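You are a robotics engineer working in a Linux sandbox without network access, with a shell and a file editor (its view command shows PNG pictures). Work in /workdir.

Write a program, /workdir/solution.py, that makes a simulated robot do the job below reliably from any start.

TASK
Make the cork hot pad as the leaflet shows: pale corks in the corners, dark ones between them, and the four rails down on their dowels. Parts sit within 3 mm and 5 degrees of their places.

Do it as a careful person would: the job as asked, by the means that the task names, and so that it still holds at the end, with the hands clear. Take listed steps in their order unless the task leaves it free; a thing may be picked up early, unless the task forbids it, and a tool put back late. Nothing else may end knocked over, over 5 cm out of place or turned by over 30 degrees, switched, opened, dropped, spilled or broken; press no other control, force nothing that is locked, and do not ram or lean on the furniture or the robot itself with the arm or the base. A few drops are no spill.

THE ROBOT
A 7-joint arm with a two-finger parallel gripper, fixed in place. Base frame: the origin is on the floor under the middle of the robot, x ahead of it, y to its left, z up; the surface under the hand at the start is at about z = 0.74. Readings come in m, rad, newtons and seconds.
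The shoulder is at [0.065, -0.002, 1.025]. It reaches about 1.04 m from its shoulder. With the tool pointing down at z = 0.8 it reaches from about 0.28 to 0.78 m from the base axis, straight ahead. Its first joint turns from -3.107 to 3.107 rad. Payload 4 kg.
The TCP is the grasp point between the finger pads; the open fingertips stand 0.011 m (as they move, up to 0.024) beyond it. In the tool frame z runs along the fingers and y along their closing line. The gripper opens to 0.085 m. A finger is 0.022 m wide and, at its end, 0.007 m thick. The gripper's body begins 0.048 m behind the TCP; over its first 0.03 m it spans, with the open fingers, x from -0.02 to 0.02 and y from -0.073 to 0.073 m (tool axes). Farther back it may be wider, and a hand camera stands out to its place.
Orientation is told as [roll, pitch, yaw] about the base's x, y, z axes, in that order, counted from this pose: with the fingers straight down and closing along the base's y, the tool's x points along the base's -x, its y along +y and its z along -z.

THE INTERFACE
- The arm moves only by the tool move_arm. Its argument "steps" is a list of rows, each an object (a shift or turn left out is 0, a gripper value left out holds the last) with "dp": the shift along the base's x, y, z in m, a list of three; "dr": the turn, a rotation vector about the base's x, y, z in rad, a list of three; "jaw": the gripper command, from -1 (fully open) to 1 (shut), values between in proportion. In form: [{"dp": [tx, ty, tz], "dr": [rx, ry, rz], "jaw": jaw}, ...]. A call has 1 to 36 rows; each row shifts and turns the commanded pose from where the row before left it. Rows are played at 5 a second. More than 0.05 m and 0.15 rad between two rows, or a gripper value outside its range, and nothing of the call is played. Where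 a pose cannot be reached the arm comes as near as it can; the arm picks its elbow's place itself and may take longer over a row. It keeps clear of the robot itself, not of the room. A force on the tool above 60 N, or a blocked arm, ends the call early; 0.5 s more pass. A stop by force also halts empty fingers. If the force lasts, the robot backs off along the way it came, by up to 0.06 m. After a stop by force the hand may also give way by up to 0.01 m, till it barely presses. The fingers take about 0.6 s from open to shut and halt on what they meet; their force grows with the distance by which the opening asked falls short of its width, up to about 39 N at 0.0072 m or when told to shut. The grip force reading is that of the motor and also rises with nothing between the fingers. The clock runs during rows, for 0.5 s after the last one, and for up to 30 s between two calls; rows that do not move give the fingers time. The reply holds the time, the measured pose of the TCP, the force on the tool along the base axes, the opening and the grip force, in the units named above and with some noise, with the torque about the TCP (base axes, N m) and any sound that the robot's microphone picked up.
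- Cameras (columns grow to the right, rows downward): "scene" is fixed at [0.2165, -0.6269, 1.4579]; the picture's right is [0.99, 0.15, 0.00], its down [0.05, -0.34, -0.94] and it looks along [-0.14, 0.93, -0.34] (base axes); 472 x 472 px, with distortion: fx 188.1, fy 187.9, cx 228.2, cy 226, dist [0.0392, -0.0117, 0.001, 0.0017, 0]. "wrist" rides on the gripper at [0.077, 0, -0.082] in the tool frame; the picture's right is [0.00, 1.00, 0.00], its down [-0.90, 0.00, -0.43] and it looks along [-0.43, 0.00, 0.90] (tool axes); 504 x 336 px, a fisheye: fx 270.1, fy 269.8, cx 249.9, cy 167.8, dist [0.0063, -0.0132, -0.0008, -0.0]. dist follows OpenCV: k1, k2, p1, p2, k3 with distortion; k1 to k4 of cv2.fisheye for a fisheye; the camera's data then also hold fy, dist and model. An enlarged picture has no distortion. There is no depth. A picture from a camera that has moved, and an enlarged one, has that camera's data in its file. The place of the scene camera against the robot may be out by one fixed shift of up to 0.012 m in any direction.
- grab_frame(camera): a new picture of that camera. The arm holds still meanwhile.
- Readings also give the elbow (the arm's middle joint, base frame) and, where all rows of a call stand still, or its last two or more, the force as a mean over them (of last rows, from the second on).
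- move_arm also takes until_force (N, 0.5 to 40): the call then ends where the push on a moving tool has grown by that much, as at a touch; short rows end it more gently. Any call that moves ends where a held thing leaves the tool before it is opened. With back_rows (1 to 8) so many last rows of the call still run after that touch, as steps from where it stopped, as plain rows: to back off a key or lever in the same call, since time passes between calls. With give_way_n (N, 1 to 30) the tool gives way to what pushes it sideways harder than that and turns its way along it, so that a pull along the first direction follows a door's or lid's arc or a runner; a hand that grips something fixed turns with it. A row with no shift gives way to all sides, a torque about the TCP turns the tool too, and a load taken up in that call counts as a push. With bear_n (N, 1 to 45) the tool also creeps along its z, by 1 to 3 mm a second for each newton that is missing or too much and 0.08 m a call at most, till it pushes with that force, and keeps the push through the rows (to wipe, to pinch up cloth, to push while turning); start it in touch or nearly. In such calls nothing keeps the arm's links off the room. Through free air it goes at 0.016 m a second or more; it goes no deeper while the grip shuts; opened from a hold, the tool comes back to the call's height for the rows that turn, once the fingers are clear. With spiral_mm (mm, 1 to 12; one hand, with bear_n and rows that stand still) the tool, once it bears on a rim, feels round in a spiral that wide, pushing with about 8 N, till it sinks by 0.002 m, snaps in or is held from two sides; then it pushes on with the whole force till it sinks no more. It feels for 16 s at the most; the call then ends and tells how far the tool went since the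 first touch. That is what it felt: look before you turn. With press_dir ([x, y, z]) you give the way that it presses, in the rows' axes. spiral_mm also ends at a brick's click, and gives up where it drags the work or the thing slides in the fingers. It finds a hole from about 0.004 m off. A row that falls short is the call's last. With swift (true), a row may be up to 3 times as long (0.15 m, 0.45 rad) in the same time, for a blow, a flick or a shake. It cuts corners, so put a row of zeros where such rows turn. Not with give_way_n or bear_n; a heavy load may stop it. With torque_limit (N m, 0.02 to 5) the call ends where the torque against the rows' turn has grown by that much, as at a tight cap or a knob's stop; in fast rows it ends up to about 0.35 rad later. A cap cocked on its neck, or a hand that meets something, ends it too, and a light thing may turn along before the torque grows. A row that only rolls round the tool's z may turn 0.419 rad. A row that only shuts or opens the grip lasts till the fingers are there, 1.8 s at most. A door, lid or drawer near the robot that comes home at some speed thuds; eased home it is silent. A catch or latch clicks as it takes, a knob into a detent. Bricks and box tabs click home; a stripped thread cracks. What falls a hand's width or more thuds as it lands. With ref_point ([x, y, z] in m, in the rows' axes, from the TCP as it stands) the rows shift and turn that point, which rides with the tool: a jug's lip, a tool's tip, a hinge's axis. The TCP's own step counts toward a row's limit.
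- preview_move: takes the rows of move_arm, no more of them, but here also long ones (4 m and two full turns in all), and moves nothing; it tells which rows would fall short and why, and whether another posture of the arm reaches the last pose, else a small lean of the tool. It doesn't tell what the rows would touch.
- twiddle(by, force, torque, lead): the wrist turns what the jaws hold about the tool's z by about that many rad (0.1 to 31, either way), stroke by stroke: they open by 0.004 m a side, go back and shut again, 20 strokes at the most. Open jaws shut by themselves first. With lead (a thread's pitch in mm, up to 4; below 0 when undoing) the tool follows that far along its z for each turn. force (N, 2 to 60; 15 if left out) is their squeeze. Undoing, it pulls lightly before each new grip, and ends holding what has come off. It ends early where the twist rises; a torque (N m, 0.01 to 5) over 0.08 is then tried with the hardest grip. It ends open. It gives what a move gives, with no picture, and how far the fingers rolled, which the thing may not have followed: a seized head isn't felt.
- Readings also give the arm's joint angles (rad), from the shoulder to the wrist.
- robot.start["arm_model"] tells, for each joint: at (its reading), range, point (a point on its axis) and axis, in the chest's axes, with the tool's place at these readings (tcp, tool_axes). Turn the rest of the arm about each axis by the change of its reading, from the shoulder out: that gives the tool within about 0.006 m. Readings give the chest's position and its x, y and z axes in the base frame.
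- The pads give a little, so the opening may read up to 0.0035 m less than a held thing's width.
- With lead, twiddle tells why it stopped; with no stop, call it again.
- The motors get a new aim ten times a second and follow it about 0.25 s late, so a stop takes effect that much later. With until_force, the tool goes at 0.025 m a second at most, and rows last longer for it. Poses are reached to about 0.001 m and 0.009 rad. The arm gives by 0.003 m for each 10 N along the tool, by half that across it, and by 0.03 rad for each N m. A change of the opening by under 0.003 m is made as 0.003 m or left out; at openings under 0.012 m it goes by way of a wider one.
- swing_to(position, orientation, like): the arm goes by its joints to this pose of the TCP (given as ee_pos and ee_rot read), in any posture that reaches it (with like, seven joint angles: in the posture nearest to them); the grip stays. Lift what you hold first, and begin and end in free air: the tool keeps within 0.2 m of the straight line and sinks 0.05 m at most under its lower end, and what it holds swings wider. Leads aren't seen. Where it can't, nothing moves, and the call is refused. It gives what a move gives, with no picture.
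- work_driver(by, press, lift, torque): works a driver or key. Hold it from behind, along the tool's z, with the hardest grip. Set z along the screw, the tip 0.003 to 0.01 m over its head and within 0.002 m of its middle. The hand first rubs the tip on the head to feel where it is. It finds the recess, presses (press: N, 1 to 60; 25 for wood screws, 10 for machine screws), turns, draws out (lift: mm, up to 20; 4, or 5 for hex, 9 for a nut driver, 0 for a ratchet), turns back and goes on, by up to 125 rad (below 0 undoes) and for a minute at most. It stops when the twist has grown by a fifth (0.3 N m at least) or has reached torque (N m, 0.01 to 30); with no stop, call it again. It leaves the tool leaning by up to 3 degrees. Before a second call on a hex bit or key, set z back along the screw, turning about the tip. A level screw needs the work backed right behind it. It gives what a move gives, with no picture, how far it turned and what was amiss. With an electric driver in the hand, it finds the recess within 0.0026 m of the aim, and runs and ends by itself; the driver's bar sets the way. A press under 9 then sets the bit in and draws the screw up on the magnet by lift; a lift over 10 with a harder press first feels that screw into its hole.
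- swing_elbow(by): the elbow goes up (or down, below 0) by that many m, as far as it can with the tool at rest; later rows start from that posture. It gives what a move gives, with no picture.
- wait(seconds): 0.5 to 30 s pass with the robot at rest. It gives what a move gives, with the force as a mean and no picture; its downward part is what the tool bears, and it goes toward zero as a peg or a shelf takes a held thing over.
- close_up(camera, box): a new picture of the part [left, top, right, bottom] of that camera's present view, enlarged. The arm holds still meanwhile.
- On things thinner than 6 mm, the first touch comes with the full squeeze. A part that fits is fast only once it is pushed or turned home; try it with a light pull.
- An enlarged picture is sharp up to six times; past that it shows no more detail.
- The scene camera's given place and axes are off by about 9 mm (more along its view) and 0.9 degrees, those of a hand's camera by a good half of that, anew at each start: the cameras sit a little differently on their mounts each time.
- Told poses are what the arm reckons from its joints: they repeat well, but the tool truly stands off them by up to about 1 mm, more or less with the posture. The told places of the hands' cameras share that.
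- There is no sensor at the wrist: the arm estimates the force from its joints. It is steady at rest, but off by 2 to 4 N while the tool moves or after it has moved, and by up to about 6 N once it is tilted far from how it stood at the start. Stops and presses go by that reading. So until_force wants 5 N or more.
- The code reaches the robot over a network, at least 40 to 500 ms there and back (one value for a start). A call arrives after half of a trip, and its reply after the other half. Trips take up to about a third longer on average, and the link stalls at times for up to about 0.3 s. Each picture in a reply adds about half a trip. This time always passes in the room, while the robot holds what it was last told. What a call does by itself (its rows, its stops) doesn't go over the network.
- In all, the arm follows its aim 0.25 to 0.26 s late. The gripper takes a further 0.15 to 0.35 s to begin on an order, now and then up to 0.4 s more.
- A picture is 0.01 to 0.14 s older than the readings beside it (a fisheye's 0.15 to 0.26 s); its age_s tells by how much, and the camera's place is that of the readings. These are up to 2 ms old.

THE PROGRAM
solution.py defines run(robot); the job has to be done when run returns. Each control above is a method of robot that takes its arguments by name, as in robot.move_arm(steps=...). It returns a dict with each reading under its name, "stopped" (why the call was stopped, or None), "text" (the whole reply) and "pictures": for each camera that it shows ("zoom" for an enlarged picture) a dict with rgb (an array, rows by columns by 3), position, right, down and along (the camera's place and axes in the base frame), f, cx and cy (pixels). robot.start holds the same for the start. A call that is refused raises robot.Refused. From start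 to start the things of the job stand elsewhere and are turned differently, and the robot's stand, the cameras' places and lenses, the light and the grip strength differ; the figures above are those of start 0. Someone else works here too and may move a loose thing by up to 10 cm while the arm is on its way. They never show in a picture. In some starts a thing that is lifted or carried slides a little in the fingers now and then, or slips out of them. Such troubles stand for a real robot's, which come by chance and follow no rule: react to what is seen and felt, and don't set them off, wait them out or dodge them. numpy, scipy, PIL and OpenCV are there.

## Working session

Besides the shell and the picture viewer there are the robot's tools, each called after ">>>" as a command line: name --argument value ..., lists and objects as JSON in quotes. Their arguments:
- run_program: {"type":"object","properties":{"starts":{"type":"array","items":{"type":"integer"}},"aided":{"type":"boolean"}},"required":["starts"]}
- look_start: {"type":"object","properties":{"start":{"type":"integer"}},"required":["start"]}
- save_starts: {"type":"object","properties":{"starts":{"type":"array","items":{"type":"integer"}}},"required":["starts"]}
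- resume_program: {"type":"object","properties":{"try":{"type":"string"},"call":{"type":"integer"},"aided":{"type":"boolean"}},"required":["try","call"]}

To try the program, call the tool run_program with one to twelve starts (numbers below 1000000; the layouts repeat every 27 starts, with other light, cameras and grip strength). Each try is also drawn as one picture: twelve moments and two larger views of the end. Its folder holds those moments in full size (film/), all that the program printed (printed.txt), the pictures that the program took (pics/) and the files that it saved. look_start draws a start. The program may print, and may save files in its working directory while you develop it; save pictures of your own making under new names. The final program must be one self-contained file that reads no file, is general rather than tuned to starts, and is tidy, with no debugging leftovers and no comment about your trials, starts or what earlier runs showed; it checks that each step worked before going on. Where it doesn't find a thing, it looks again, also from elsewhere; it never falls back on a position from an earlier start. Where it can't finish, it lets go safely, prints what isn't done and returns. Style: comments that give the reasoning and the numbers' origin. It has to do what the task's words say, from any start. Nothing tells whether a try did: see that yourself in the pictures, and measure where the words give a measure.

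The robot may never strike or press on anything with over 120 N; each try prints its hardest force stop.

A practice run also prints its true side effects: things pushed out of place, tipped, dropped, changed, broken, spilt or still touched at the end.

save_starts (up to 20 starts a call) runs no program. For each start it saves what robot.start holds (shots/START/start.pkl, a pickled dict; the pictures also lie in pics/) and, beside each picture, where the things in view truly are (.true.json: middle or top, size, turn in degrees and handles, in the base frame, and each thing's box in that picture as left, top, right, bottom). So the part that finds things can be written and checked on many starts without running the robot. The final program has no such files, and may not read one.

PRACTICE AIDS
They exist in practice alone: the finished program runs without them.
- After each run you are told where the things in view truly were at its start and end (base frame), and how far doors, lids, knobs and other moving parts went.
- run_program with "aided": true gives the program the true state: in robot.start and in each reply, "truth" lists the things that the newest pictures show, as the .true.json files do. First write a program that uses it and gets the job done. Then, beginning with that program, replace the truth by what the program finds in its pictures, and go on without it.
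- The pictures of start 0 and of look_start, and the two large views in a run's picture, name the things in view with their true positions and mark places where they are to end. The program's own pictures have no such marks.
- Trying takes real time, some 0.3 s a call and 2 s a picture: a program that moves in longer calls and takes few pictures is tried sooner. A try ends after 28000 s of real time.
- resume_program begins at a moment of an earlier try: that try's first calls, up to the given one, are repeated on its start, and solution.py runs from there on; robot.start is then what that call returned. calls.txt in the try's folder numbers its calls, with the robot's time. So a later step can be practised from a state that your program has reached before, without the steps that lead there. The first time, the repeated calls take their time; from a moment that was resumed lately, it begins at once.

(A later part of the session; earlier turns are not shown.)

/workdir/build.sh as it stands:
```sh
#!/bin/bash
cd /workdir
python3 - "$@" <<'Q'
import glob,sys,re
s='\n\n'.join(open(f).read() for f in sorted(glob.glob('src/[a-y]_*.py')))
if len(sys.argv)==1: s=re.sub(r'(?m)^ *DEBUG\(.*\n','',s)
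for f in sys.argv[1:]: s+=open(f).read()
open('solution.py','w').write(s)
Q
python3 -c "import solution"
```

```bash
cd /workdir && cat src/f_bench.py src/g_plan.py
```

```text
# ----------------------------------------------------------------------------------- the bench

def hand_points(opening):
    """Points on the fingers, close enough together to meet a dowel, and on the hand's bulk."""
    t = np.linspace(0, 1, 7)[:, None, None]
    fingers = []
    for sections in finger_sections(opening):
        levels = np.vstack([sections[:3], sections[2] + t[1:] * (sections[3] - sections[2])])
        for left, right in ((levels[:, 0], levels[:, 2]), (levels[:, 1], levels[:, 3])):
            fingers.append((left + t * (right - left)).reshape(-1, 3))
        fingers.append(sections[4:].reshape(-1, 3))
    camera = box_corners(0.022, 0.025, -0.024, 0.024) + CAMERA_AT
    wrist = [circle(0.05, (0, 0, z), 12) for z in (-0.06, -0.31)]
    wrist_camera = box_corners(0.02, 0.047, -0.19, -0.155) + [0.06, 0, 0]
    return np.vstack(fingers + wrist + [camera, wrist_camera])


class Bench:
    """What is known of the table: the base, what is seated in it, the loose parts and the room."""

    def __init__(self, robot, arm):
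        self.robot, self.arm = robot, arm
        self.camera_places = []  # in the tool's frame, as told with each picture
        self.mount = np.zeros(6)
        self.base = None
        self.seated = []         # the seats that have been filled
        self.loose = []
        self.held = None         # a part, posed in the tool's frame
        self.obstacles = []      # the leaflet and the walls, as (shape, pose) pairs
        self.borders = []        # of the table
        self.tidy_views = None   # the last pair of pictures in which nothing lay astray on the base

    @property
    def table(self):
        return TABLE_GUESS if self.base is None else self.base.p[2]

    def look(self):
        picture = self.robot.grab_frame(camera="wrist")["pictures"]["wrist"]
        self.camera_places.append(self.arm.pose.local(picture["position"]))
        return View(picture, np.median(self.camera_places, 0), self.mount, self.arm.opening)

    def in_hand(self, view):
        return [] if self.held is None else [(self.held.shape, view.tool @ self.held.pose)]

    # ---- room to move

    def assembly(self):
        return [(shape, self.base @ pose) for shape, pose in BASE_BLOCKS + [part.body for part in self.seated]]

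    def gap(self, points, but=None):
        """The least distance from points to anything that stands on the table, but one part."""
        bodies = self.assembly() + [part.body for part in self.loose if part is not but]
        middle = points[points[:, 2].argmin()]
        return min([shape.distance(pose.local(points)).min() for shape, pose in bodies
                    if np.linalg.norm(pose.p - middle) < shape.half[0] + 0.15], default=1.0)

    def room(self, points):
        """The least distance from points to the leaflet and to walls."""
        return min([shape.distance(pose.local(points)).min() for shape, pose in self.obstacles], default=1.0)

    def travel(self, goal, opening=None):
        """Takes the tool to a pose through the free air above the parts; gently, if it holds one.
        Where turning on the way would bring the hand too near the leaflet or a wall, it turns
        nearer to the open table in front of the base."""
        arm, start = self.arm, self.arm.aim
        points, step = hand_points(max(opening or 0, arm.opening)), 0.04
        if self.held:
            points, step = np.vstack([points, self.held.pose.at(self.held.shape.corners)]), 0.025
        needed = min(0.012, self.room(start.at(points)) - 0.001, self.room(goal.at(points)) - 0.001)
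        routes = [[goal]]
        if self.obstacles:
            hub = self.base.at([0, -0.14, max(start.p[2], goal.p[2]) - self.table])
            for share in (0.25, 0.5, 1.0):
                for end in (start, goal):
                    via = end.p + share * (hub - end.p)
                    routes.append([Pose(via, start.R), Pose(via, goal.R), goal])
        for route in routes:
            poses = [pose for a, b in zip([start] + route, route) for pose in arm.between(a, b)]
            if all(self.room(pose.at(points)) >= needed for pose in poses):
                break
        arrived = arm.move(*route, opening=opening, step=step, rest=2)
        if arrived:
            arm.raise_elbow()
            arm.settle()
        return arrived

    def view_from(self, target, yaw, pitch, distance, across=0.0, down=-0.12):
        """A picture in which target lies at this distance and bearing from the camera."""
        rotation = about_z(yaw) @ turn([0, pitch, 0]) @ DOWN
        sight = rotation @ CAMERA_AXES @ unit(np.array([across, down, 1.0]))
        pose = Pose(target - distance * sight - rotation @ CAMERA_AT, rotation)
        pose = self.arm.leaned_into_reach(pose, target)
        if pose is None or not self.arm.can_take(pose) or self.room(pose.at(hand_points(MAX_OPENING))) < 0.01:
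            return None
        return self.look() if self.travel(pose, None if self.held else MAX_OPENING) else None

    # ---- the base

    def find_base(self):
        """Looks for the base from high up, turning the hand where it is until it comes in sight,
        and takes it for the base only if its pockets are seen from nearer by."""
        arm = self.arm
        perch = np.r_[arm.aim.p[:2], self.table + 0.27]
        azimuth = arm.azimuth(perch)
        for turned in (None, -1.6, -2.6, -0.6, -3.6, -4.6):
            if turned is not None:
                arm.swing(tool_pose(perch, azimuth + turned))
            hint = search_base(self.look(), self.table)
            if hint is None or np.linalg.norm((hint.p - arm.shoulder)[:2]) > 0.9:
                continue
            bearing = arm.azimuth(hint.p)
            near = tool_pose(np.r_[hint.p[:2] - 0.1 * heading(bearing)[:2], perch[2]], bearing - np.pi / 2)
            arm.swing(arm.leaned_into_reach(near, hint.p))
            arm.move(opening=MAX_OPENING, rest=3)
            view = self.look()
            base = search_base(view, self.table)
            if base is not None:
                turns = [base @ quarter_turn(quarter) for quarter in range(4)]
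                turns = [pose for pose in turns if pose.R[:, 1] @ heading(bearing) > 0]
                base = max(turns, key=lambda pose: divider_contrast(view, pose))
                if divider_contrast(view, base) > 0.1:
                    return Pose(np.r_[base.p[:2], self.table], base.R)
        raise Trouble("the base was not found")

    def calibrate(self):
        """Finds the base, the table's height and the camera's mount. Three yaws show where the
        camera sits round the tool's axis, pitches and distances show heights, and shifts across
        the picture its roll. If the views disagree, the base was moved meanwhile."""
        stations = ((1, 0, 0.16, 0.4), (1, 0, 0.16, -0.4), (0, 0.3, 0.28, 0), (0, 0, 0.17, 0.35), (0, -0.3, 0.2, -0.2),
                    (2, 0, 0.16, 0.35), (2, 0.3, 0.16, -0.3), (2, -0.3, 0.28, 0))
        for _ in range(3):
            base = self.find_base()
            views = [self.view_from(base.p + UP * TILE_TOP, base.yaw - quarters * np.pi / 2, pitch, distance, across)
                     for quarters, pitch, distance, across in stations]
            views = [view for view in views if view is not None]
            if len(views) >= 5:
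                mount, base, support = calibrate(views, base)
                if support > 0.7:
                    self.mount, self.base = mount, base
                    return views
        raise Trouble("the camera could not be calibrated on the base")

    def correct_height(self, by):
        """Pictures give the camera's height over the base well, but not how much of it is the
        mount's. So what a touch adds to the base's height, it adds to the camera's too."""
        self.base = self.base.raised(by)
        self.mount = self.mount - np.r_[by * CAMERA_AXES[2], 0, 0, 0]
        for part in self.loose:
            part.pose = part.pose.raised(by)

    def clear_of_parts(self, view):
        return view.without([(seat.shape, self.base @ seat.pose) for seat in self.seated] + self.in_hand(view)
                            + [part.body for part in self.loose if part.astray])

    def base_is_gone(self, view):
        """True if a picture, from however far aside, shows bare table in the plate's place."""
        pixels = view.project(self.base.at(circle(PLATE_HALF - 0.012, UP * PLATE_TOP, 40)))
        shown = view.shows(pixels, view.without([(TILE[0], self.base @ TILE[1])]))
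        DEBUG("side", None, shown.sum(), (shown & ~view.is_warm(view.colours(pixels))).sum())
        return (shown & ~view.is_warm(view.colours(pixels))).sum() > 4

    def track_base(self, view, least=0.7):
        """Brings the base up to date from a picture taken above it. False if that is not sure."""
        clear = self.clear_of_parts(view)
        pose, trace, support = fit_base(view, self.base, clear)
        if support < 0.8:
            ticks = np.linspace(-0.012, 0.012, 5)
            pose, trace, support = max((fit_base(view, self.base.shifted([x, y, 0]), clear) for x in ticks for y in ticks),
                                       key=lambda found: found[2])
        DEBUG("track", None, (trace.visible, round(support, 2), round(trace.firmness(pose, 0.0008, PLATE_HALF), 1)), (mm(self.base.local(pose.p)), round(np.degrees(pose.yaw - self.base.yaw), 2)))
        # The tile alone has a firmness of about 0.5, and gives the yaw to a fifth of a degree.
        sure = trace.visible > 50 and support > least and trace.firmness(pose, 0.0008, PLATE_HALF) > 0.25
        if sure:
            self.base = pose
        return sure

    def look_over_base(self):
        """Two pictures of the whole base from above, 0.19 m apart, each with the base's pose.
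        Half of its edges have to fit: a part that has fallen on the tile hides up to a third."""
        for _ in range(3):
            views = [self.view_from(self.base.p + UP * WALL_TOP, self.base.yaw - np.pi / 2, 0.2, 0.28, across, -0.2)
                     for across in (0.35, -0.35)]
            if all(view and self.track_base(view, 0.5) for view in views):
                return [(view, self.base) for view in views]
            self.refind_base()
        raise Trouble("the base could not be looked over")

    def refind_base(self):
        """Looks for a base that has been moved. It keeps its height, and its sides their names.
        The first look is from afar, the second from near by and past whatever the hand holds."""
        for quarters, pitch, across in ((1, 0.2, 0.35), (0, 0.3, -0.35), (2, 0.3, 0.35), (1, 0.0, -0.35)):
            yaw = self.base.yaw - quarters * np.pi / 2
            view = self.view_from(self.base.p, yaw, pitch, 0.35, across)
            if view is None:
                continue
            chart = Chart(view, self.table + RAIL_H, 0.003, view.without(self.in_hand(view)), slant=1.6)
            known = self.base
            for found in chart.candidates(PLATE, known.yaw + np.radians(np.arange(-44, 45, 2)), 0.4, 2):
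                self.base = Pose.flat([*found.p[:2], self.table], known.yaw + wrap(found.yaw - known.yaw))
                view = self.view_from(self.base.p + UP * TILE_TOP, yaw, 0.0, 0.19, across, -0.2)
                if view is not None and self.track_base(view):
                    return
                self.base = known
        raise Trouble("the base was moved and not found again")

    # ---- the loose parts

    def note_parts(self, view):
        """Takes in the parts that a picture shows, and forgets those where it shows bare table."""
        seen = spot_parts(view, self.table, self.assembly())
        for part in list(self.loose):
            pixels = view.project(part.spine())
            gone = (view.shows(pixels) & ~view.is_warm(view.colours(pixels))).mean() > 0.3
            again = [new for new in seen if new.overlaps(part) or part.overlaps(new)]
            if again and again[0].kind == part.kind:
                part.pose, part.astray = again[0].pose, False
                seen.remove(again[0])
            elif part.kind == "rail" and not gone:
                # The end of a rail that is only partly in sight may pass for a dark cork.
                seen = [new for new in seen if new not in again]
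            elif again or gone:
                self.loose.remove(part)
        self.loose += seen

    def survey(self, reach=0.1):
        """Looks over the table on both sides of the base, along a line reach in front of it.
        The last view is pitched, so that the hand stays well short of what may stand to the left."""
        views = []
        for x, pitch in ((0.46, 0.15), (0.26, 0.0), (0.08, 0.0), (-0.08, 0.0), (-0.15, 0.2)):
            target = self.base.at([x - 0.3 * np.tan(0.33 + pitch), -reach, 0])
            view = self.view_from(target, self.base.yaw - np.pi, -pitch, 0.3 / np.cos(0.33 + pitch))
            if view is not None:
                views.append(view)
                self.note_parts(view)
        return views

    def find_room(self, views):
        """Notes the table's borders. One to a side may be a wall; the one in front is open."""
        for quarters, across in ((0, (-0.18, 0.1)), (2, (-0.1, 0.18)), (3, (-0.25, 0.25))):
            border = table_border(views, self.base @ quarter_turn(quarters), np.arange(*across, 0.003))
            if border is not None:
                self.borders.append(border)
                if quarters != 3:
                    self.obstacles.append((Shape.block(1, 3, 3), border.nudged([-0.5, 0, 0, 0, 0, 0])))
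        leaflet = find_leaflet(views, self.base)
        if leaflet is not None:
            self.obstacles.append(leaflet)

    def newcomer(self, views, kind):
        """The part that has come to lie on or near the base since it was last seen tidy, or None."""
        known = [part.body for part in self.loose]
        changes = [Change(before, after, known) for before, after in zip(self.tidy_views, views)]
        pose, share = explain_change(changes, RAIL if kind == "rail" else CORK, relief(self.seated))
        DEBUG("change", self, (kind, pose, share), (self.tidy_views, views))
        return Part(kind, self.base @ pose, astray=True) if share > 0.45 else None
# -------------------------------------------------------------------------------------- planning

TRAVEL = 0.06                # fingertips over the table: a held part then clears the seated corks by 15 mm
SQUEEZE = 0.009              # asked of the fingers beyond a part's width; 7.2 mm give the full force
RIGHTING = np.radians(53)    # a rail on its side falls onto its underside once it leans by over 42 degrees
HOOK_GAP, HOOK_OPENING = 0.008, 0.05     # how the fingers stand behind the plate to draw it nearer


@dataclass(frozen=True)
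class Grip:
    """A way to hold a part from above."""
    width: float
    cover: float             # how far the fingertips reach down past its top
    slack: float             # by how much less will still do
    yaw: float               # the tool's, against the part's
    lean: float              # the most that the tool may lean about its closing line
    roll: float              # and about another line, which turns the part about its length


# The pockets leave no room beside a cork, so it is held by its ends, just short of its axis. A
# rail is held by its top third, since the fingers have to stop above the seated corks. The other
# two grips only serve to move a part to where it can be taken so.
BY_ENDS = Grip(CORK_LEN, 0.0095, 0.003, np.pi / 2, 1.0, 0.0)
BY_TOP = Grip(RAIL_W, 0.0055, 0.0, 0.0, 0.0, 0.0)
BY_FLANKS = Grip(2 * CORK_R, 0.018, 0.006, 0.0, 1.0, 0.5)
BY_SIDES = Grip(RAIL_W, 0.017, 0.012, 0.0, 0.9, 0.35)


def seating_grip(part):
    return BY_TOP if part.kind == "rail" else BY_ENDS


@dataclass(frozen=True)
class Reach:
    """A pose of the tool at a part, and how wide the fingers stand there when they do not hold."""
    tool: Pose
    opening: float
    grip: Grip
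    lean: float
    cost: float


def hover_over(bench, tool, width):
    """The tool raised to where it travels: higher than usual while something lies on the base."""
    height = TRAVEL + 0.025 * any(part and part.astray for part in bench.loose + [bench.held])
    return tool.raised(max(bench.table + height - tool.at([0, 0, tip_depth(width)])[2], 0.01))


def leaned_to_suit(bench, tool, about, axis, limit, opening):
    """The tool leaned toward the robot, about an axis if one is given, until the arm reaches it
    and the pose above it with room for the hand. Gives the pose and its lean, or None."""
    arm, points = bench.arm, hand_points(opening)
    best_axis = np.cross(heading(arm.azimuth(about)), UP)
    axis = best_axis if axis is None else axis * np.copysign(1.0, axis @ best_axis)
    for lean in np.arange(0, limit + 1e-6, 0.01):
        pose = tool.swung(axis * lean, about)
        if arm.can_take(pose) and arm.can_take(hover_over(bench, pose, opening)) and bench.room(pose.at(points)) > 0.008:
            return pose, lean
    return None


def turn_needed(arm, pose):
    return abs(arm.winding(pose)[0] - arm.winding(arm.aim)[0])


def plan_pick(bench, part, grip):
    """The best way to bring the open fingers round a part, or None."""
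    pose = part.pose
    depth = tip_depth(grip.width) - grip.cover + part.shape.half[2]
    options = []
    for flip, along in product((0, np.pi), (0.0, -0.035, 0.035, -0.065, 0.065) if grip is BY_SIDES else (0.0,)):
        middle = pose.at([along, 0, 0])
        upright = tool_pose(middle + UP * depth, pose.yaw + grip.yaw + flip)
        found = (leaned_to_suit(bench, upright, middle, upright.R[:, 1], grip.lean, grip.width + 0.01)
                 or leaned_to_suit(bench, upright, middle, None, grip.roll, grip.width + 0.01))
        if found is None:
            continue
        # Wide fingers forgive more; narrower or higher ones fit between close neighbours.
        for play, rise in product((0.016, 0.01, 0.007, 0.0045), np.arange(0, grip.slack + 1e-6, 0.0015)):
            tool, lean = found[0].raised(rise), found[1]
            points = np.vstack([tool.at(hand_points(grip.width + extra)) for extra in (0, play)])
            gap = bench.gap(points, but=part)
            if gap > 0.0015 and points[:, 2].min() > bench.table + 0.0015 and bench.room(points) > 0.006:
                cost = (lean + 0.04 * turn_needed(bench.arm, tool) + 20 * abs(along)
                        + 0.45 * (rise / max(grip.slack, 0.001)) ** 2 - 25 * play - 60 * min(gap, 0.004))
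                options.append(Reach(tool, grip.width + play, grip, lean, cost))
    return min(options, key=lambda reach: reach.cost, default=None)


def held_squarely(seat):
    """The pose in the tool of a part for this seat that has been taken as planned."""
    grip = seating_grip(seat)
    return tool_pose(UP * (tip_depth(grip.width) - grip.cover + seat.shape.half[2]), grip.yaw).inverse()


def plan_seating(bench, seat, in_hand, base=None):
    """Where the tool lets go of a part over its seat: as low as the fingers can go. in_hand is
    the part's pose in the tool. Out of plumb reach a cork is leaned, but a rail is not: its
    inner finger would meet the corks before the holes had caught the dowels."""
    target, grip, options = (base or bench.base) @ seat.pose, seating_grip(seat), []
    opening = grip.width + 0.005
    # A cork leans about its own axis at no cost, and end down only a little.
    tangential = abs(target.R[:, 0] @ heading(bench.arm.azimuth(target.p))) < 0.7
    axis, limit = (target.R[:, 0], 0.25) if tangential else (target.R[:, 1], 0.1)
    for flip in (target, target @ quarter_turn(2)):
        found = leaned_to_suit(bench, flip @ in_hand.inverse(), target.p, axis, limit * (grip is BY_ENDS), opening)
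        if found is None:
            continue
        tool, lean = found
        points = np.vstack([tool.at(hand_points(width)) for width in (grip.width, opening)])
        for rise in np.arange(0.0005, 0.03, 0.0005):
            if base or bench.gap(points + UP * rise) > 0.0007:
                cost = 3 * lean + 0.04 * turn_needed(bench.arm, tool) + 20 * rise
                options.append(Reach(tool.raised(rise), opening, grip, lean, cost))
                break
    return min(options, key=lambda reach: reach.cost, default=None)


def plan_touch(bench, body, along):
    """The tool with its shut fingertips on top of a body in the base, along it from its middle."""
    shape, pose = body[0], bench.base @ body[1]
    point = pose.at([along, 0, shape.half[2]])
    tools = []
    for flip in (0, np.pi):
        tool = tool_pose(point + UP * tip_depth(0), pose.yaw + flip)
        found = leaned_to_suit(bench, tool, point, None, 0.3, 0.0)
        if found:
            tools.append(found[0].raised(point[2] - found[0].at(hand_points(0))[:, 2].min()))
    return min(tools, key=lambda tool: turn_needed(bench.arm, tool), default=None)


def plan_hook(bench):
    """The tool with both fingers just behind the plate, between its dowels, 2 mm over the table."""
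    edge = bench.base.at([0, PLATE_HALF + HOOK_GAP, 0.002])
    tool = tool_pose(edge + FINGER_WIDTH / 2 * bench.base.R[:, 1] + UP * tip_depth(HOOK_OPENING),
                     bench.base.yaw - np.pi / 2)
    return leaned_to_suit(bench, tool, edge, bench.base.R[:, 0], 0.65, HOOK_OPENING)


def lane(bench, length):
    """The block of room that the base passes through when drawn so far toward the robot."""
    return Shape.block(2 * PLATE_HALF, length, TILE_TOP), bench.base @ Pose.flat([0, -PLATE_HALF - length / 2, 0.01], 0)


def plan_set_down(bench, near, opening, toppled):
    """The tool's pose and the held part's at the nearest bare table where that can be taken for
    seating, or None. The lane in front of the base stays free. A toppled rail is laid down
    crosswise to the arm and leaning toward the robot, so that it falls upright."""
    arm, held, (shape, pose) = bench.arm, bench.held, lane(bench, 0.05)
    ticks = np.arange(-0.4, 0.401, 0.015)
    spots = level_grid(ticks, ticks).reshape(-1, 3) + [*near.p[:2], bench.table + held.shape.half[2]]
    hand = hand_points(opening)
    for spot in sorted(spots, key=lambda spot: np.linalg.norm(spot - near.p)):
        azimuth, distance = arm.azimuth(spot), np.linalg.norm((spot - arm.shoulder)[:2])
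        part = Part(held.kind, Pose.flat(spot, near.yaw + toppled * wrap(azimuth + np.pi / 2 - near.yaw, np.pi)))
        spine = part.spine()
        if (distance > 0.67 or any(border.local(spine)[:, 0].min() < 0.05 for border in bench.borders)
                or shape.distance(pose.local(spine)).min() < 0.03 or bench.room(spine) < 0.04 or bench.gap(spine) < 0.038):
            continue
        tool = (part.pose @ held.pose.inverse()).swung(toppled * RIGHTING * np.cross(heading(azimuth), UP), spot)
        tool = tool.raised(bench.table - tool.at(held.pose.at(held.shape.corners))[:, 2].min())
        if (arm.can_take(tool) and bench.gap(tool.at(hand)) > 0.005 and bench.room(tool.at(hand)) > 0.01
                and plan_pick(bench, part, seating_grip(part))):
            return tool, part.pose
    return None
```

```bash
cd /workdir && cat src/h_job.py
```

```text
# --------------------------------------------------------------------------------------- the job

TOUCH = 8.0                  # newtons that end a move down; the force reading is off by up to 4
STIFFNESS = 2300.0           # newtons for each metre that the aim lies under a fingertip that presses


class Job:
    def __init__(self, robot):
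        self.arm = Arm(robot)
        self.bench = Bench(robot, self.arm)
        self.taken = None        # the part last taken, as it lay, and how it was reached
        self.hole_mark = 0.0     # where a held rail's far hole was seen as it was gripped

    # ---- taking and letting go

    def holds(self, grip):
        """The pads give by up to 3.5 mm; empty fingers close by the whole squeeze."""
        return -0.0055 < self.arm.opening - grip.width < 0.003

    def check_hold(self):
        if self.bench.held and not self.holds(self.taken[1].grip):
            DEBUG("lost", self, self.bench.look(), None)
            self.bench.held = None
            raise Dropped

    def rise(self, opening=None, rest=0):
        self.arm.move(hover_over(self.bench, self.arm.aim, self.arm.opening), opening=opening, step=0.015, rest=rest)
        self.check_hold()

    def let_go(self, opening):
        """Draws the fingers back along their length first, so that a leaning one lifts nothing."""
        self.check_hold()
        self.arm.set_fingers(opening)
        self.bench.held = None
        back = self.arm.aim.nudged([0, 0, -0.02, 0, 0, 0])
        self.arm.move(back, hover_over(self.bench, back, opening), step=0.015, rest=0)

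    def holds_toppled_rail(self):
        """On its side a rail is 2 mm narrower, and the opening repeats to 0.2 mm."""
        return self.taken[1].grip is BY_TOP and self.arm.opening < (RAIL_W + RAIL_H) / 2

    def approach(self, part, grip):
        """Goes over a part and looks at it again from there. Gives the way to reach it, or None."""
        bench = self.bench
        reach = plan_pick(bench, part, grip)
        for _ in range(3):
            if reach is None or not bench.travel(hover_over(bench, reach.tool, grip.width), reach.opening):
                break
            view = bench.look()
            if bench.base_is_gone(view):
                bench.refind_base()
            bench.note_parts(view)
            reach = plan_pick(bench, part, grip) if part in bench.loose else None
            if (reach and np.linalg.norm(hover_over(bench, reach.tool, grip.width).p - self.arm.aim.p) < 0.012
                    and turn_needed(self.arm, reach.tool) < 0.2):
                return reach
        return None

    def take(self, part, grip):
        """Lifts a part. True if it is in the hand."""
        arm, bench = self.arm, self.bench
        reach = self.approach(part, grip)
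        if reach is None:
            return False
        arm.move(hover_over(bench, reach.tool, grip.width).raised(-0.015), opening=reach.opening, rest=2)
        arm.move(reach.tool, step=0.005, until_force=TOUCH)
        if arm.pose.p[2] < reach.tool.p[2] + 0.0015 + grip.slack:
            arm.set_fingers(grip.width - SQUEEZE)
            DEBUG("gripped", self, part, reach)
            if self.holds(grip):
                self.note_grip(part, reach)
                self.rise()
                return True
            arm.set_fingers(reach.opening)
        DEBUG("take failed", self, part, reach)
        self.rise()
        return False

    def note_grip(self, part, reach):
        """Works out how a part sits in the hand. The pads centre it between them."""
        bench = self.bench
        # A cork is the same however it is rolled, so it counts as upright in the hand.
        roll = yaw_and_lean(reach.tool)[1] * (reach.grip is BY_ENDS)
        pose = reach.tool.inverse() @ part.pose.swung(roll, part.pose.p)
        if reach.grip is BY_TOP:
            view = bench.look()
            pose = Pose(view.tool.local(part.pose.p) * [1, 0, 1], pose.R)
            self.hole_mark = far_hole(view, view.tool @ pose)
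            DEBUG("mark", None, mm(self.hole_mark), mm(pose.p - reach.tool.local(part.pose.p)))
        bench.held, self.taken = Part(part.kind, pose, astray=part.astray), (part, reach)
        bench.loose.remove(part)

    def set_down(self):
        """Lays the held part on the nearest bare table that suits; failing that, where it was."""
        bench, (part, reach), toppled = self.bench, self.taken, self.holds_toppled_rail()
        opening = RAIL_W + 0.002 if toppled else reach.opening
        tool, pose = plan_set_down(bench, part.pose, opening, toppled) or (reach.tool, part.pose)
        bench.travel(hover_over(bench, tool, reach.grip.width))
        self.check_hold()
        self.arm.move(tool.raised(0.0003), step=0.005, until_force=TOUCH)
        DEBUG("laid", None, mm(self.arm.pose.p - tool.p), (toppled, self.arm.force))
        self.let_go(opening)
        bench.loose.append(Part(part.kind, pose, part.failures + 1))
        DEBUG("shifted", self, part, reach)

    def shift(self, part):
        """Moves a part to where it lies free. True if it was taken up. A cork's flanks forgive
        more than its ends, which are only tried now and then, or if nothing else will do."""
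        grips = [grip for grip in ((BY_SIDES,) if part.kind == "rail" else (BY_FLANKS, BY_FLANKS, BY_ENDS))
                 if plan_pick(self.bench, part, grip)]
        taken = bool(grips) and self.take(part, grips[part.failures % len(grips)])
        if taken:
            self.set_down()
        return taken

    def fetch(self, seat):
        """Gets a part for this seat into the hand: the handiest one, or one that is first freed."""
        bench, grip = self.bench, seating_grip(seat)
        lines = [0.1, 0.22, -0.02]
        for _ in range(16):
            parts = [part for part in bench.loose if part.kind == seat.kind and part.failures < 8]
            if not parts:
                if not lines:
                    break
                bench.survey(lines.pop(0))
                continue
            plans = [(part, plan_pick(bench, part, grip)) for part in parts]
            plans = [(reach.cost + np.linalg.norm(part.pose.p - bench.base.at(seat.pose.p)) + part.failures, part)
                     for part, reach in plans if reach]
            if plans:
                part = min(plans, key=lambda plan: plan[0])[1]
                if self.take(part, grip):
                    return
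            else:
                part = min(parts, key=lambda part: part.failures)
                gaps = {other: other.shape.distance(other.pose.local(part.spine())).min() for other in bench.loose}
                any(self.shift(other) for other in sorted(gaps, key=gaps.get) if gaps[other] < 0.045)
            part.failures += 1
        raise Trouble(f"no {name_of(seat)} could be found and taken")

    # ---- touching

    def touch(self, body, force=TOUCH, along=0.0, rub=0.0):
        """Presses on a body in the base with shut fingers, if asked rubbing it round by so much.
        Gives how far above its due height its top was felt."""
        arm, bench = self.arm, self.bench
        top = plan_touch(bench, body, along)
        if top is None:
            raise Trouble("the base is out of reach")
        bench.travel(hover_over(bench, top, 0.0), 0.0)
        arm.move(top.raised(0.016), rest=0)
        arm.move(top.raised(-force / STIFFNESS - 0.003), step=0.003, until_force=force)
        if rub:
            self.wiggle(arm.aim.raised(-0.002), rub)
        height = arm.pose.p[2] - top.p[2]
        DEBUG("touched", self, mm(height), force)
        self.rise()
        return height

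    def wiggle(self, about, radius, *onward):
        ring = [about.shifted(radius * heading(angle)) for angle in np.arange(11) * np.pi / 5]
        self.arm.move(about, *ring, about, *onward, rest=2)

    def press_home(self, seat):
        """Feels whether a part is down in this seat. A loose rail slides down by itself; one that
        stands high is pushed and rubbed over each dowel in turn."""
        height = self.touch(seat.body)
        for force in (15, 25) if seat.kind == "rail" else ():
            if 0.0015 < height < 0.0175:
                for end in (-1, 1):
                    self.touch(seat.body, force, end * HOLE_OFFSET, rub=0.0015)
                height = self.touch(seat.body)
        return -0.0025 < height < (0.0015 if seat.kind == "rail" else 0.002)

    # ---- the base

    def feel_height(self):
        """Pictures leave the table's height in doubt by a millimetre; a touch on the tile does not."""
        for _ in range(3):
            self.bench.look_over_base()
            height = self.touch(TILE)
            if abs(height) < 0.003:
                return self.bench.correct_height(height)
        raise Trouble("the base's tile was not felt where it was seen")

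    def bring_into_reach(self, seat):
        """Draws the base toward the robot, by no more than this seat needs."""
        arm, bench = self.arm, self.bench
        for _ in range(4):
            toward = -bench.base.R[:, 1]
            needed = next((pull for pull in np.arange(0, 0.2, 0.002)
                           if plan_seating(bench, seat, held_squarely(seat), bench.base.shifted(toward * pull))), None)
            if needed == 0:
                return
            hook = needed and plan_hook(bench)
            if not hook:
                break
            pull, (tool, lean) = needed + 0.003, hook
            shape, pose = lane(bench, pull)
            for part in [part for part in bench.loose if shape.distance(pose.local(part.spine())).min() < 0.025]:
                self.shift(part)
            bench.travel(hover_over(bench, tool, HOOK_OPENING), HOOK_OPENING)
            if not bench.track_base(bench.look()):
                bench.refind_base()
                continue
            tool = tool.shifted(plan_hook(bench)[0].p - tool.p)
            # The leaning fingers meet the plate's upper edge, 8 mm above their tips.
            end = tool.shifted(toward * (pull + HOOK_GAP - 0.008 * np.tan(lean)))
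            if arm.move(tool, step=0.005, until_force=TOUCH):
                arm.move(end, step=0.005, until_force=20)
                bench.base = bench.base.shifted(toward * max(pull - (end.p - arm.pose.p) @ toward, 0))
                arm.move(arm.aim.shifted(-toward * 0.005), rest=0)
            self.rise()
            DEBUG("drawn", self, bench.look(), (pull, lean))
            bench.tidy_views = bench.look_over_base()
        raise Trouble("the base could not be brought into reach")

    # ---- seating

    def bring_over(self, seat):
        """Carries the held part over its seat and looks at the base from there. Gives the way to
        let it go; None if the base keeps moving or has left the reach."""
        bench = self.bench
        for _ in range(4):
            reach = plan_seating(bench, seat, bench.held.pose)
            if reach is None:
                break
            bench.travel(hover_over(bench, reach.tool, reach.grip.width))
            self.check_hold()
            view, known = bench.look(), bench.base
            sure = bench.track_base(view)
            DEBUG("hover", self, view, (sure, seat.pose, bench.held.pose))
            if not sure:
                bench.refind_base()
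            elif np.linalg.norm(bench.base.p - known.p) < 0.008:
                return plan_seating(bench, seat, bench.held.pose)
        return None

    def seat_cork(self, seat):
        """A cork that has gone down between the walls can only roll to the middle of its pocket."""
        arm, bench = self.arm, self.bench
        reach = self.bring_over(seat)
        if reach is None:
            return
        arm.move(reach.tool.raised(0.02), rest=0)
        self.check_hold()
        arm.move(reach.tool, step=0.005, until_force=TOUCH)
        DEBUG("down", self, seat.pose, reach)
        self.check_hold()
        if (arm.pose @ bench.held.pose).p[2] - CORK_R - bench.table < WALL_TOP - 0.001:
            self.let_go(reach.opening)
        else:
            self.rise()

    def seat_rail(self, seat):
        """Lines the held rail up with its dowels from just above, and hooks it on. One that has
        slid or tipped in the fingers stays there, to be laid down and taken afresh."""
        arm, bench = self.arm, self.bench
        for _ in range(3):
            reach = self.bring_over(seat)
            if reach is None:
                return
            arm.move(reach.tool.raised(0.012), step=0.01, rest=2)
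            arm.settle()
            self.check_hold()
            view = bench.look()
            slid = abs(far_hole(view, view.tool @ bench.held.pose) - self.hole_mark)
            DEBUG("slid", self, view, mm(slid))
            bench.track_base(view)
            reach = plan_seating(bench, seat, bench.held.pose)
            if reach and slid < 0.001 and self.catch_dowels(seat, reach):
                return self.let_go(reach.opening)
            self.rise()
            if slid >= 0.001:
                return

    def catch_dowels(self, seat, reach):
        """Lowers the held rail until its holes have caught both dowels, whose chamfers forgive
        1.1 mm. A rail that stands on them holds the tool over 2 mm too high; it is then moved
        round under a light push until it drops. Neighbouring rails leave it half a millimetre
        and stand higher than the dowels, so it passes their tops a little to the side."""
        arm, bench = self.arm, self.bench
        underside = (reach.tool @ bench.held.pose).p[2] - RAIL_H / 2 - bench.table
        meeting = reach.tool.raised(DOWEL_TOP - underside)
        caught = meeting.raised(-min(0.003, DOWEL_TOP - underside))
        aside = np.zeros(3)
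        for other in bench.seated:
            if other.kind == "rail" and abs(other.pose.R[:, 0] @ seat.pose.R[:, 0]) < 0.5:
                # Its end abuts the one neighbour, and the other one's end abuts its inner side.
                at_end = seat.pose.local(other.pose.p)[0] < 0
                aside += bench.base.R @ seat.pose.R @ ([0.0013, 0, 0] if at_end else [0, -0.0013, 0])
        arm.move(meeting.shifted(aside).raised(0.004), step=0.005, rest=1)
        arm.move(meeting.shifted(aside).raised(0.0002), step=0.002, rest=1)
        arm.move(meeting.shifted(0.15 * aside), caught, step=0.001, rest=2)
        for radius in (0.0012, 0.0016, 0.0022, None):
            DEBUG("down", self, seat.pose, Reach(caught, 0, None, radius or 0, 0))
            self.check_hold()
            high = arm.pose.p[2] - caught.p[2]
            if high < 0.0011:
                return arm.move(reach.tool, step=0.002, rest=1)
            if radius:
                self.wiggle(caught.raised(max(high - 0.002, 0)), radius, caught)
        return False

    # ---- the whole

    def advance(self, seat):
        """Takes a stray part off the base if there is one; else tries to fill this seat."""
        bench = self.bench
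        stray = next((part for part in bench.loose if part.astray), None)
        if stray is not None:
            self.shift(stray)
            return
        self.bring_into_reach(seat)
        self.fetch(seat)
        if not self.holds_toppled_rail():
            (self.seat_rail if seat.kind == "rail" else self.seat_cork)(seat)
        if bench.held:
            self.set_down()
        elif self.press_home(seat):
            bench.seated.append(seat)

    def trace_last_part(self):
        """Finds out where the part that last left the hand has come to rest: in a seat of its
        kind, astray on the base, or on the table."""
        bench, kind = self.bench, self.taken[0].kind
        failures = max([part.failures + 1 for part in bench.loose if part.astray], default=0)
        bench.loose = [part for part in bench.loose if not part.astray]
        views = bench.look_over_base()
        part = bench.newcomer(views, kind)
        if part is None:
            return
        free = [seat for seat in SEATS if seat not in bench.seated and seat.shape is part.shape]
        seat = min(free, key=lambda seat: part.misfit(bench.base @ seat.pose))
        misfit = part.misfit(bench.base @ seat.pose)
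        DEBUG("misfit", None, mm(misfit), seat.kind)
        if misfit < (0.02 if kind == "rail" else 0.012) and self.press_home(seat):
            if seat.kind == kind:
                bench.seated.append(seat)
                return
            part.pose = bench.base @ seat.pose
        part.failures = failures
        bench.loose.append(part)
        for view, _ in views:
            bench.note_parts(view)

    def fill(self, seat):
        bench = self.bench
        for _ in range(14):
            try:
                self.advance(seat)
            except Dropped:
                self.rise()
            if seat not in bench.seated:
                self.trace_last_part()
            if not any(part.astray for part in bench.loose):
                bench.tidy_views = bench.look_over_base()
                if seat in bench.seated:
                    return
        raise Trouble(f"a {name_of(seat)} would not go into its place")

    def do(self):
        bench = self.bench
        bench.find_room(bench.calibrate() + bench.survey())
        self.feel_height()
        DEBUG("surveyed", self, None, None)
        for _ in range(3):
            bench.tidy_views = bench.look_over_base()
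            for seat in SEATS:
                if seat not in bench.seated:
                    self.fill(seat)
            # Later steps may have disturbed earlier ones, so every part gets a last light press.
            bench.seated = [seat for seat in SEATS if self.press_home(seat)]
            if len(bench.seated) == len(SEATS):
                return
        raise Trouble("parts did not stay in their places")

    def withdraw(self):
        """Lays down what is in the hand, and takes the open hand up and toward the robot."""
        try:
            if self.bench.held:
                self.rise()
                self.set_down()
        except Dropped:
            pass
        self.rise(MAX_OPENING, rest=3)
        self.arm.move(self.arm.aim.shifted(0.04 * (UP - heading(self.arm.azimuth(self.arm.aim.p)))))


def name_of(part):
    return "rail" if part.kind == "rail" else f"{part.kind} cork"


def run(robot):
    job = Job(robot)
    try:
        job.do()
        print("The hot pad is assembled.")
    except (Trouble, robot.Refused) as trouble:
        missing = [name_of(seat) for seat in SEATS if seat not in job.bench.seated]
        print(f"Not finished: {trouble}. Still missing:",
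              ", ".join(f"{missing.count(name)} x {name}" for name in sorted(set(missing))))
    job.withdraw()
```

```bash
cd /workdir && cat dbg.py | cut -c1-200 && head -12 runs/028_start126/calls.txt | cut -c1-200 && sed -n 188,194p runs/028_start126/calls.txt | cut -c1-200; ./build.sh && awk 'length>116{print FILENAME": "FNR": "length}' solution.py; python3 -m pyflakes solution.py 2>&1 | head; grep -n "\.lean\b" src/*.py dbg.py | cut -c1-140
```

```text
# ---- development hooks
import pickle, traceback
LOG = []; LINES = []; LAST = {}
class Spy:
    def __init__(s, r): s._r = r; s.start = r.start; s.Refused = r.Refused
    def __getattr__(s, n):
        f = getattr(s._r, n)
        def g(**k):
            out = f(**k); LAST['n'] = LAST.get('n', 0) + 1; LAST['t'] = out.get('time_s') or LAST.get('t'); LAST['opening'] = out.get('opening', LAST.get('opening'))
            if out.get('pictures'): LAST['pic'] = list(out['pictures'].values())[0]; LOG.append(dict(tag='pic', n=LAST['n'], pic=LAST['pic'], opening=LAST.get('opening'), truth=out.get('truth')))
            if out.get('stopped'): say('stop', n, str(out['stopped'])[:150])
            if 'hud' in out.get('text', ''): say('sound', out['text'][-200:])
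            return out
        return g
import re
def say(*a): LINES.append(re.sub(r'(\.\d\d\d)\d+', r'\1', re.sub(r'np\.\w+64\(([^)]*)\)', r'\1', f"{LAST.get('n')} t{LAST.get('t')} " + ' '.join(str(x) for x in a))))
def mm(v): return np.round(np.asarray(v) * 1e3, 1).tolist()
def DEBUG(tag, job=None, a=None, b=None):
    if job is None: return say(tag, a, b)
    A, B = job.arm, getattr(job, "bench", job)
    e = dict(tag=tag, n=LAST.get("n"), obstacles=[(s.half, q.p, q.R) for s, q in B.obstacles], borders=[(b.p, b.R) for b in B.borders], mount=B.mount, camera_at=np.median(B.camera_places, 0), base=(B.
    if isinstance(a, View): e['pic'] = LAST['pic']
    if tag in ('gripped', 'take failed', 'shifted'):
        say(tag, a.kind, mm(B.base.local(a.pose.p)), 'w', mm(b.grip.width), 'lean', round(b.lean, 2), 'play', mm(b.opening - b.grip.width), 'open', mm(A.opening), 'F', A.force, 'err', mm(A.pose.p - b.
    elif tag == 'down': say(tag, mm(a.p), 'tip', mm(A.pose.at([0, 0, tip_depth(A.opening)])[2] - B.table), 'lean', round(b.lean, 2), 'err', mm(A.pose.p - b.tool.p), 'F', A.force, 'open', mm(A.opening)
    elif tag == 'touched': say(tag, a, b, 'F', A.force)
    elif tag in ('lost', 'drawn'): say(tag, b, mm(B.base.local(A.pose.p)), mm(A.opening))
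    elif tag == 'hover': say(tag, b[0], mm(B.base.p), round(np.degrees(B.base.yaw), 2)); e['seat'] = (b[1].p, b[1].R); e['in_hand'] = (b[2].p, b[2].R)
    elif tag == 'slid': say(tag, b)
    elif tag == 'change':
        e['pairs'] = [[(v.n, q.p, q.R) for v, q in vs] for vs in b]; e['kind'] = a[0]; e['found'] = a[1] and (a[1].p, a[1].R)
        say(tag, a[0], round(float(a[2]), 2), *([mm(a[1].p), round(np.degrees(a[1].yaw)), round(np.degrees(np.arcsin(a[1].R[2, 0])))] if a[1] else []))
    elif tag == 'rail in hand': d = b[0].inverse() @ b[1]; say(tag, mm(d.p), np.degrees(turn_vector(d.R)).round(2), round(b[2], 2))
    elif tag == 'surveyed': say(tag, mm(np.median(B.camera_places, 0)), mm(np.std(B.camera_places, 0)), mm(B.mount), mm(B.base.p), sorted(p.kind[0] for p in B.loose), [mm(B.base.local(q.p)[:2]) for q 
    elif tag in ('after', 'rail low', 'end'): e['seat'] = b and (b.p, b.R)
    else: say(tag, a, b)
    LOG.append(e)
_look = Bench.look
def look(self):
    v = _look(self); v.n = LAST['n']; return v
Bench.look = look
_run = run
def run(robot):
    try: _run(Spy(robot))
    except Exception: say(traceback.format_exc()); print(LINES[-1][-300:])
    finally:
        pickle.dump(LOG, open('log.pkl', 'wb')); open('log.txt', 'w').write('\n'.join(LINES) + '\n')
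1 0.1 s grab_frame
2 5.4 s swing_to
3 6.6 s move_arm
4 6.7 s grab_frame
5 10.5 s move_arm
6 10.5 s grab_frame
7 12.2 s move_arm
8 12.3 s grab_frame
9 16.1 s move_arm
10 16.2 s grab_frame
11 18.0 s move_arm
12 18.1 s grab_frame
188 308.4 s move_arm
189 310.0 s move_arm
190 312.6 s move_arm
191 312.6 s grab_frame
192 313.5 s move_arm
193 315.7 s move_arm
194 315.7 s grab_frame
solution.py: 195: 120
solution.py: 492: 121
solution.py: 498: 124
solution.py: 631: 117
solution.py: 643: 122
solution.py: 659: 119
solution.py: 855: 123
solution.py: 1001: 119
solution.py: 1005: 117
solution.py: 1039: 123
solution.py: 1183: 121
solution.py: 1268: 120
solution.py: 1284: 123
solution.py: 1319: 117
solution.py: 1478: 119
python3.13: No module named pyflakes
src/g_plan.py:74:        found = (leaned_to_suit(bench, upright, middle, upright.R[:, 1], grip.lean, grip.width + 0.01)
dbg.py:26:        say(tag, a.kind, mm(B.base.local(a.pose.p)), 'w', mm(b.grip.width), 'lean', round(b.lean, 2), 'play', mm(b.opening - b.gri
dbg.py:27:    elif tag == 'down': say(tag, mm(a.p), 'tip', mm(A.pose.at([0, 0, tip_depth(A.opening)])[2] - B.table), 'lean', round(b.lean, 2
```

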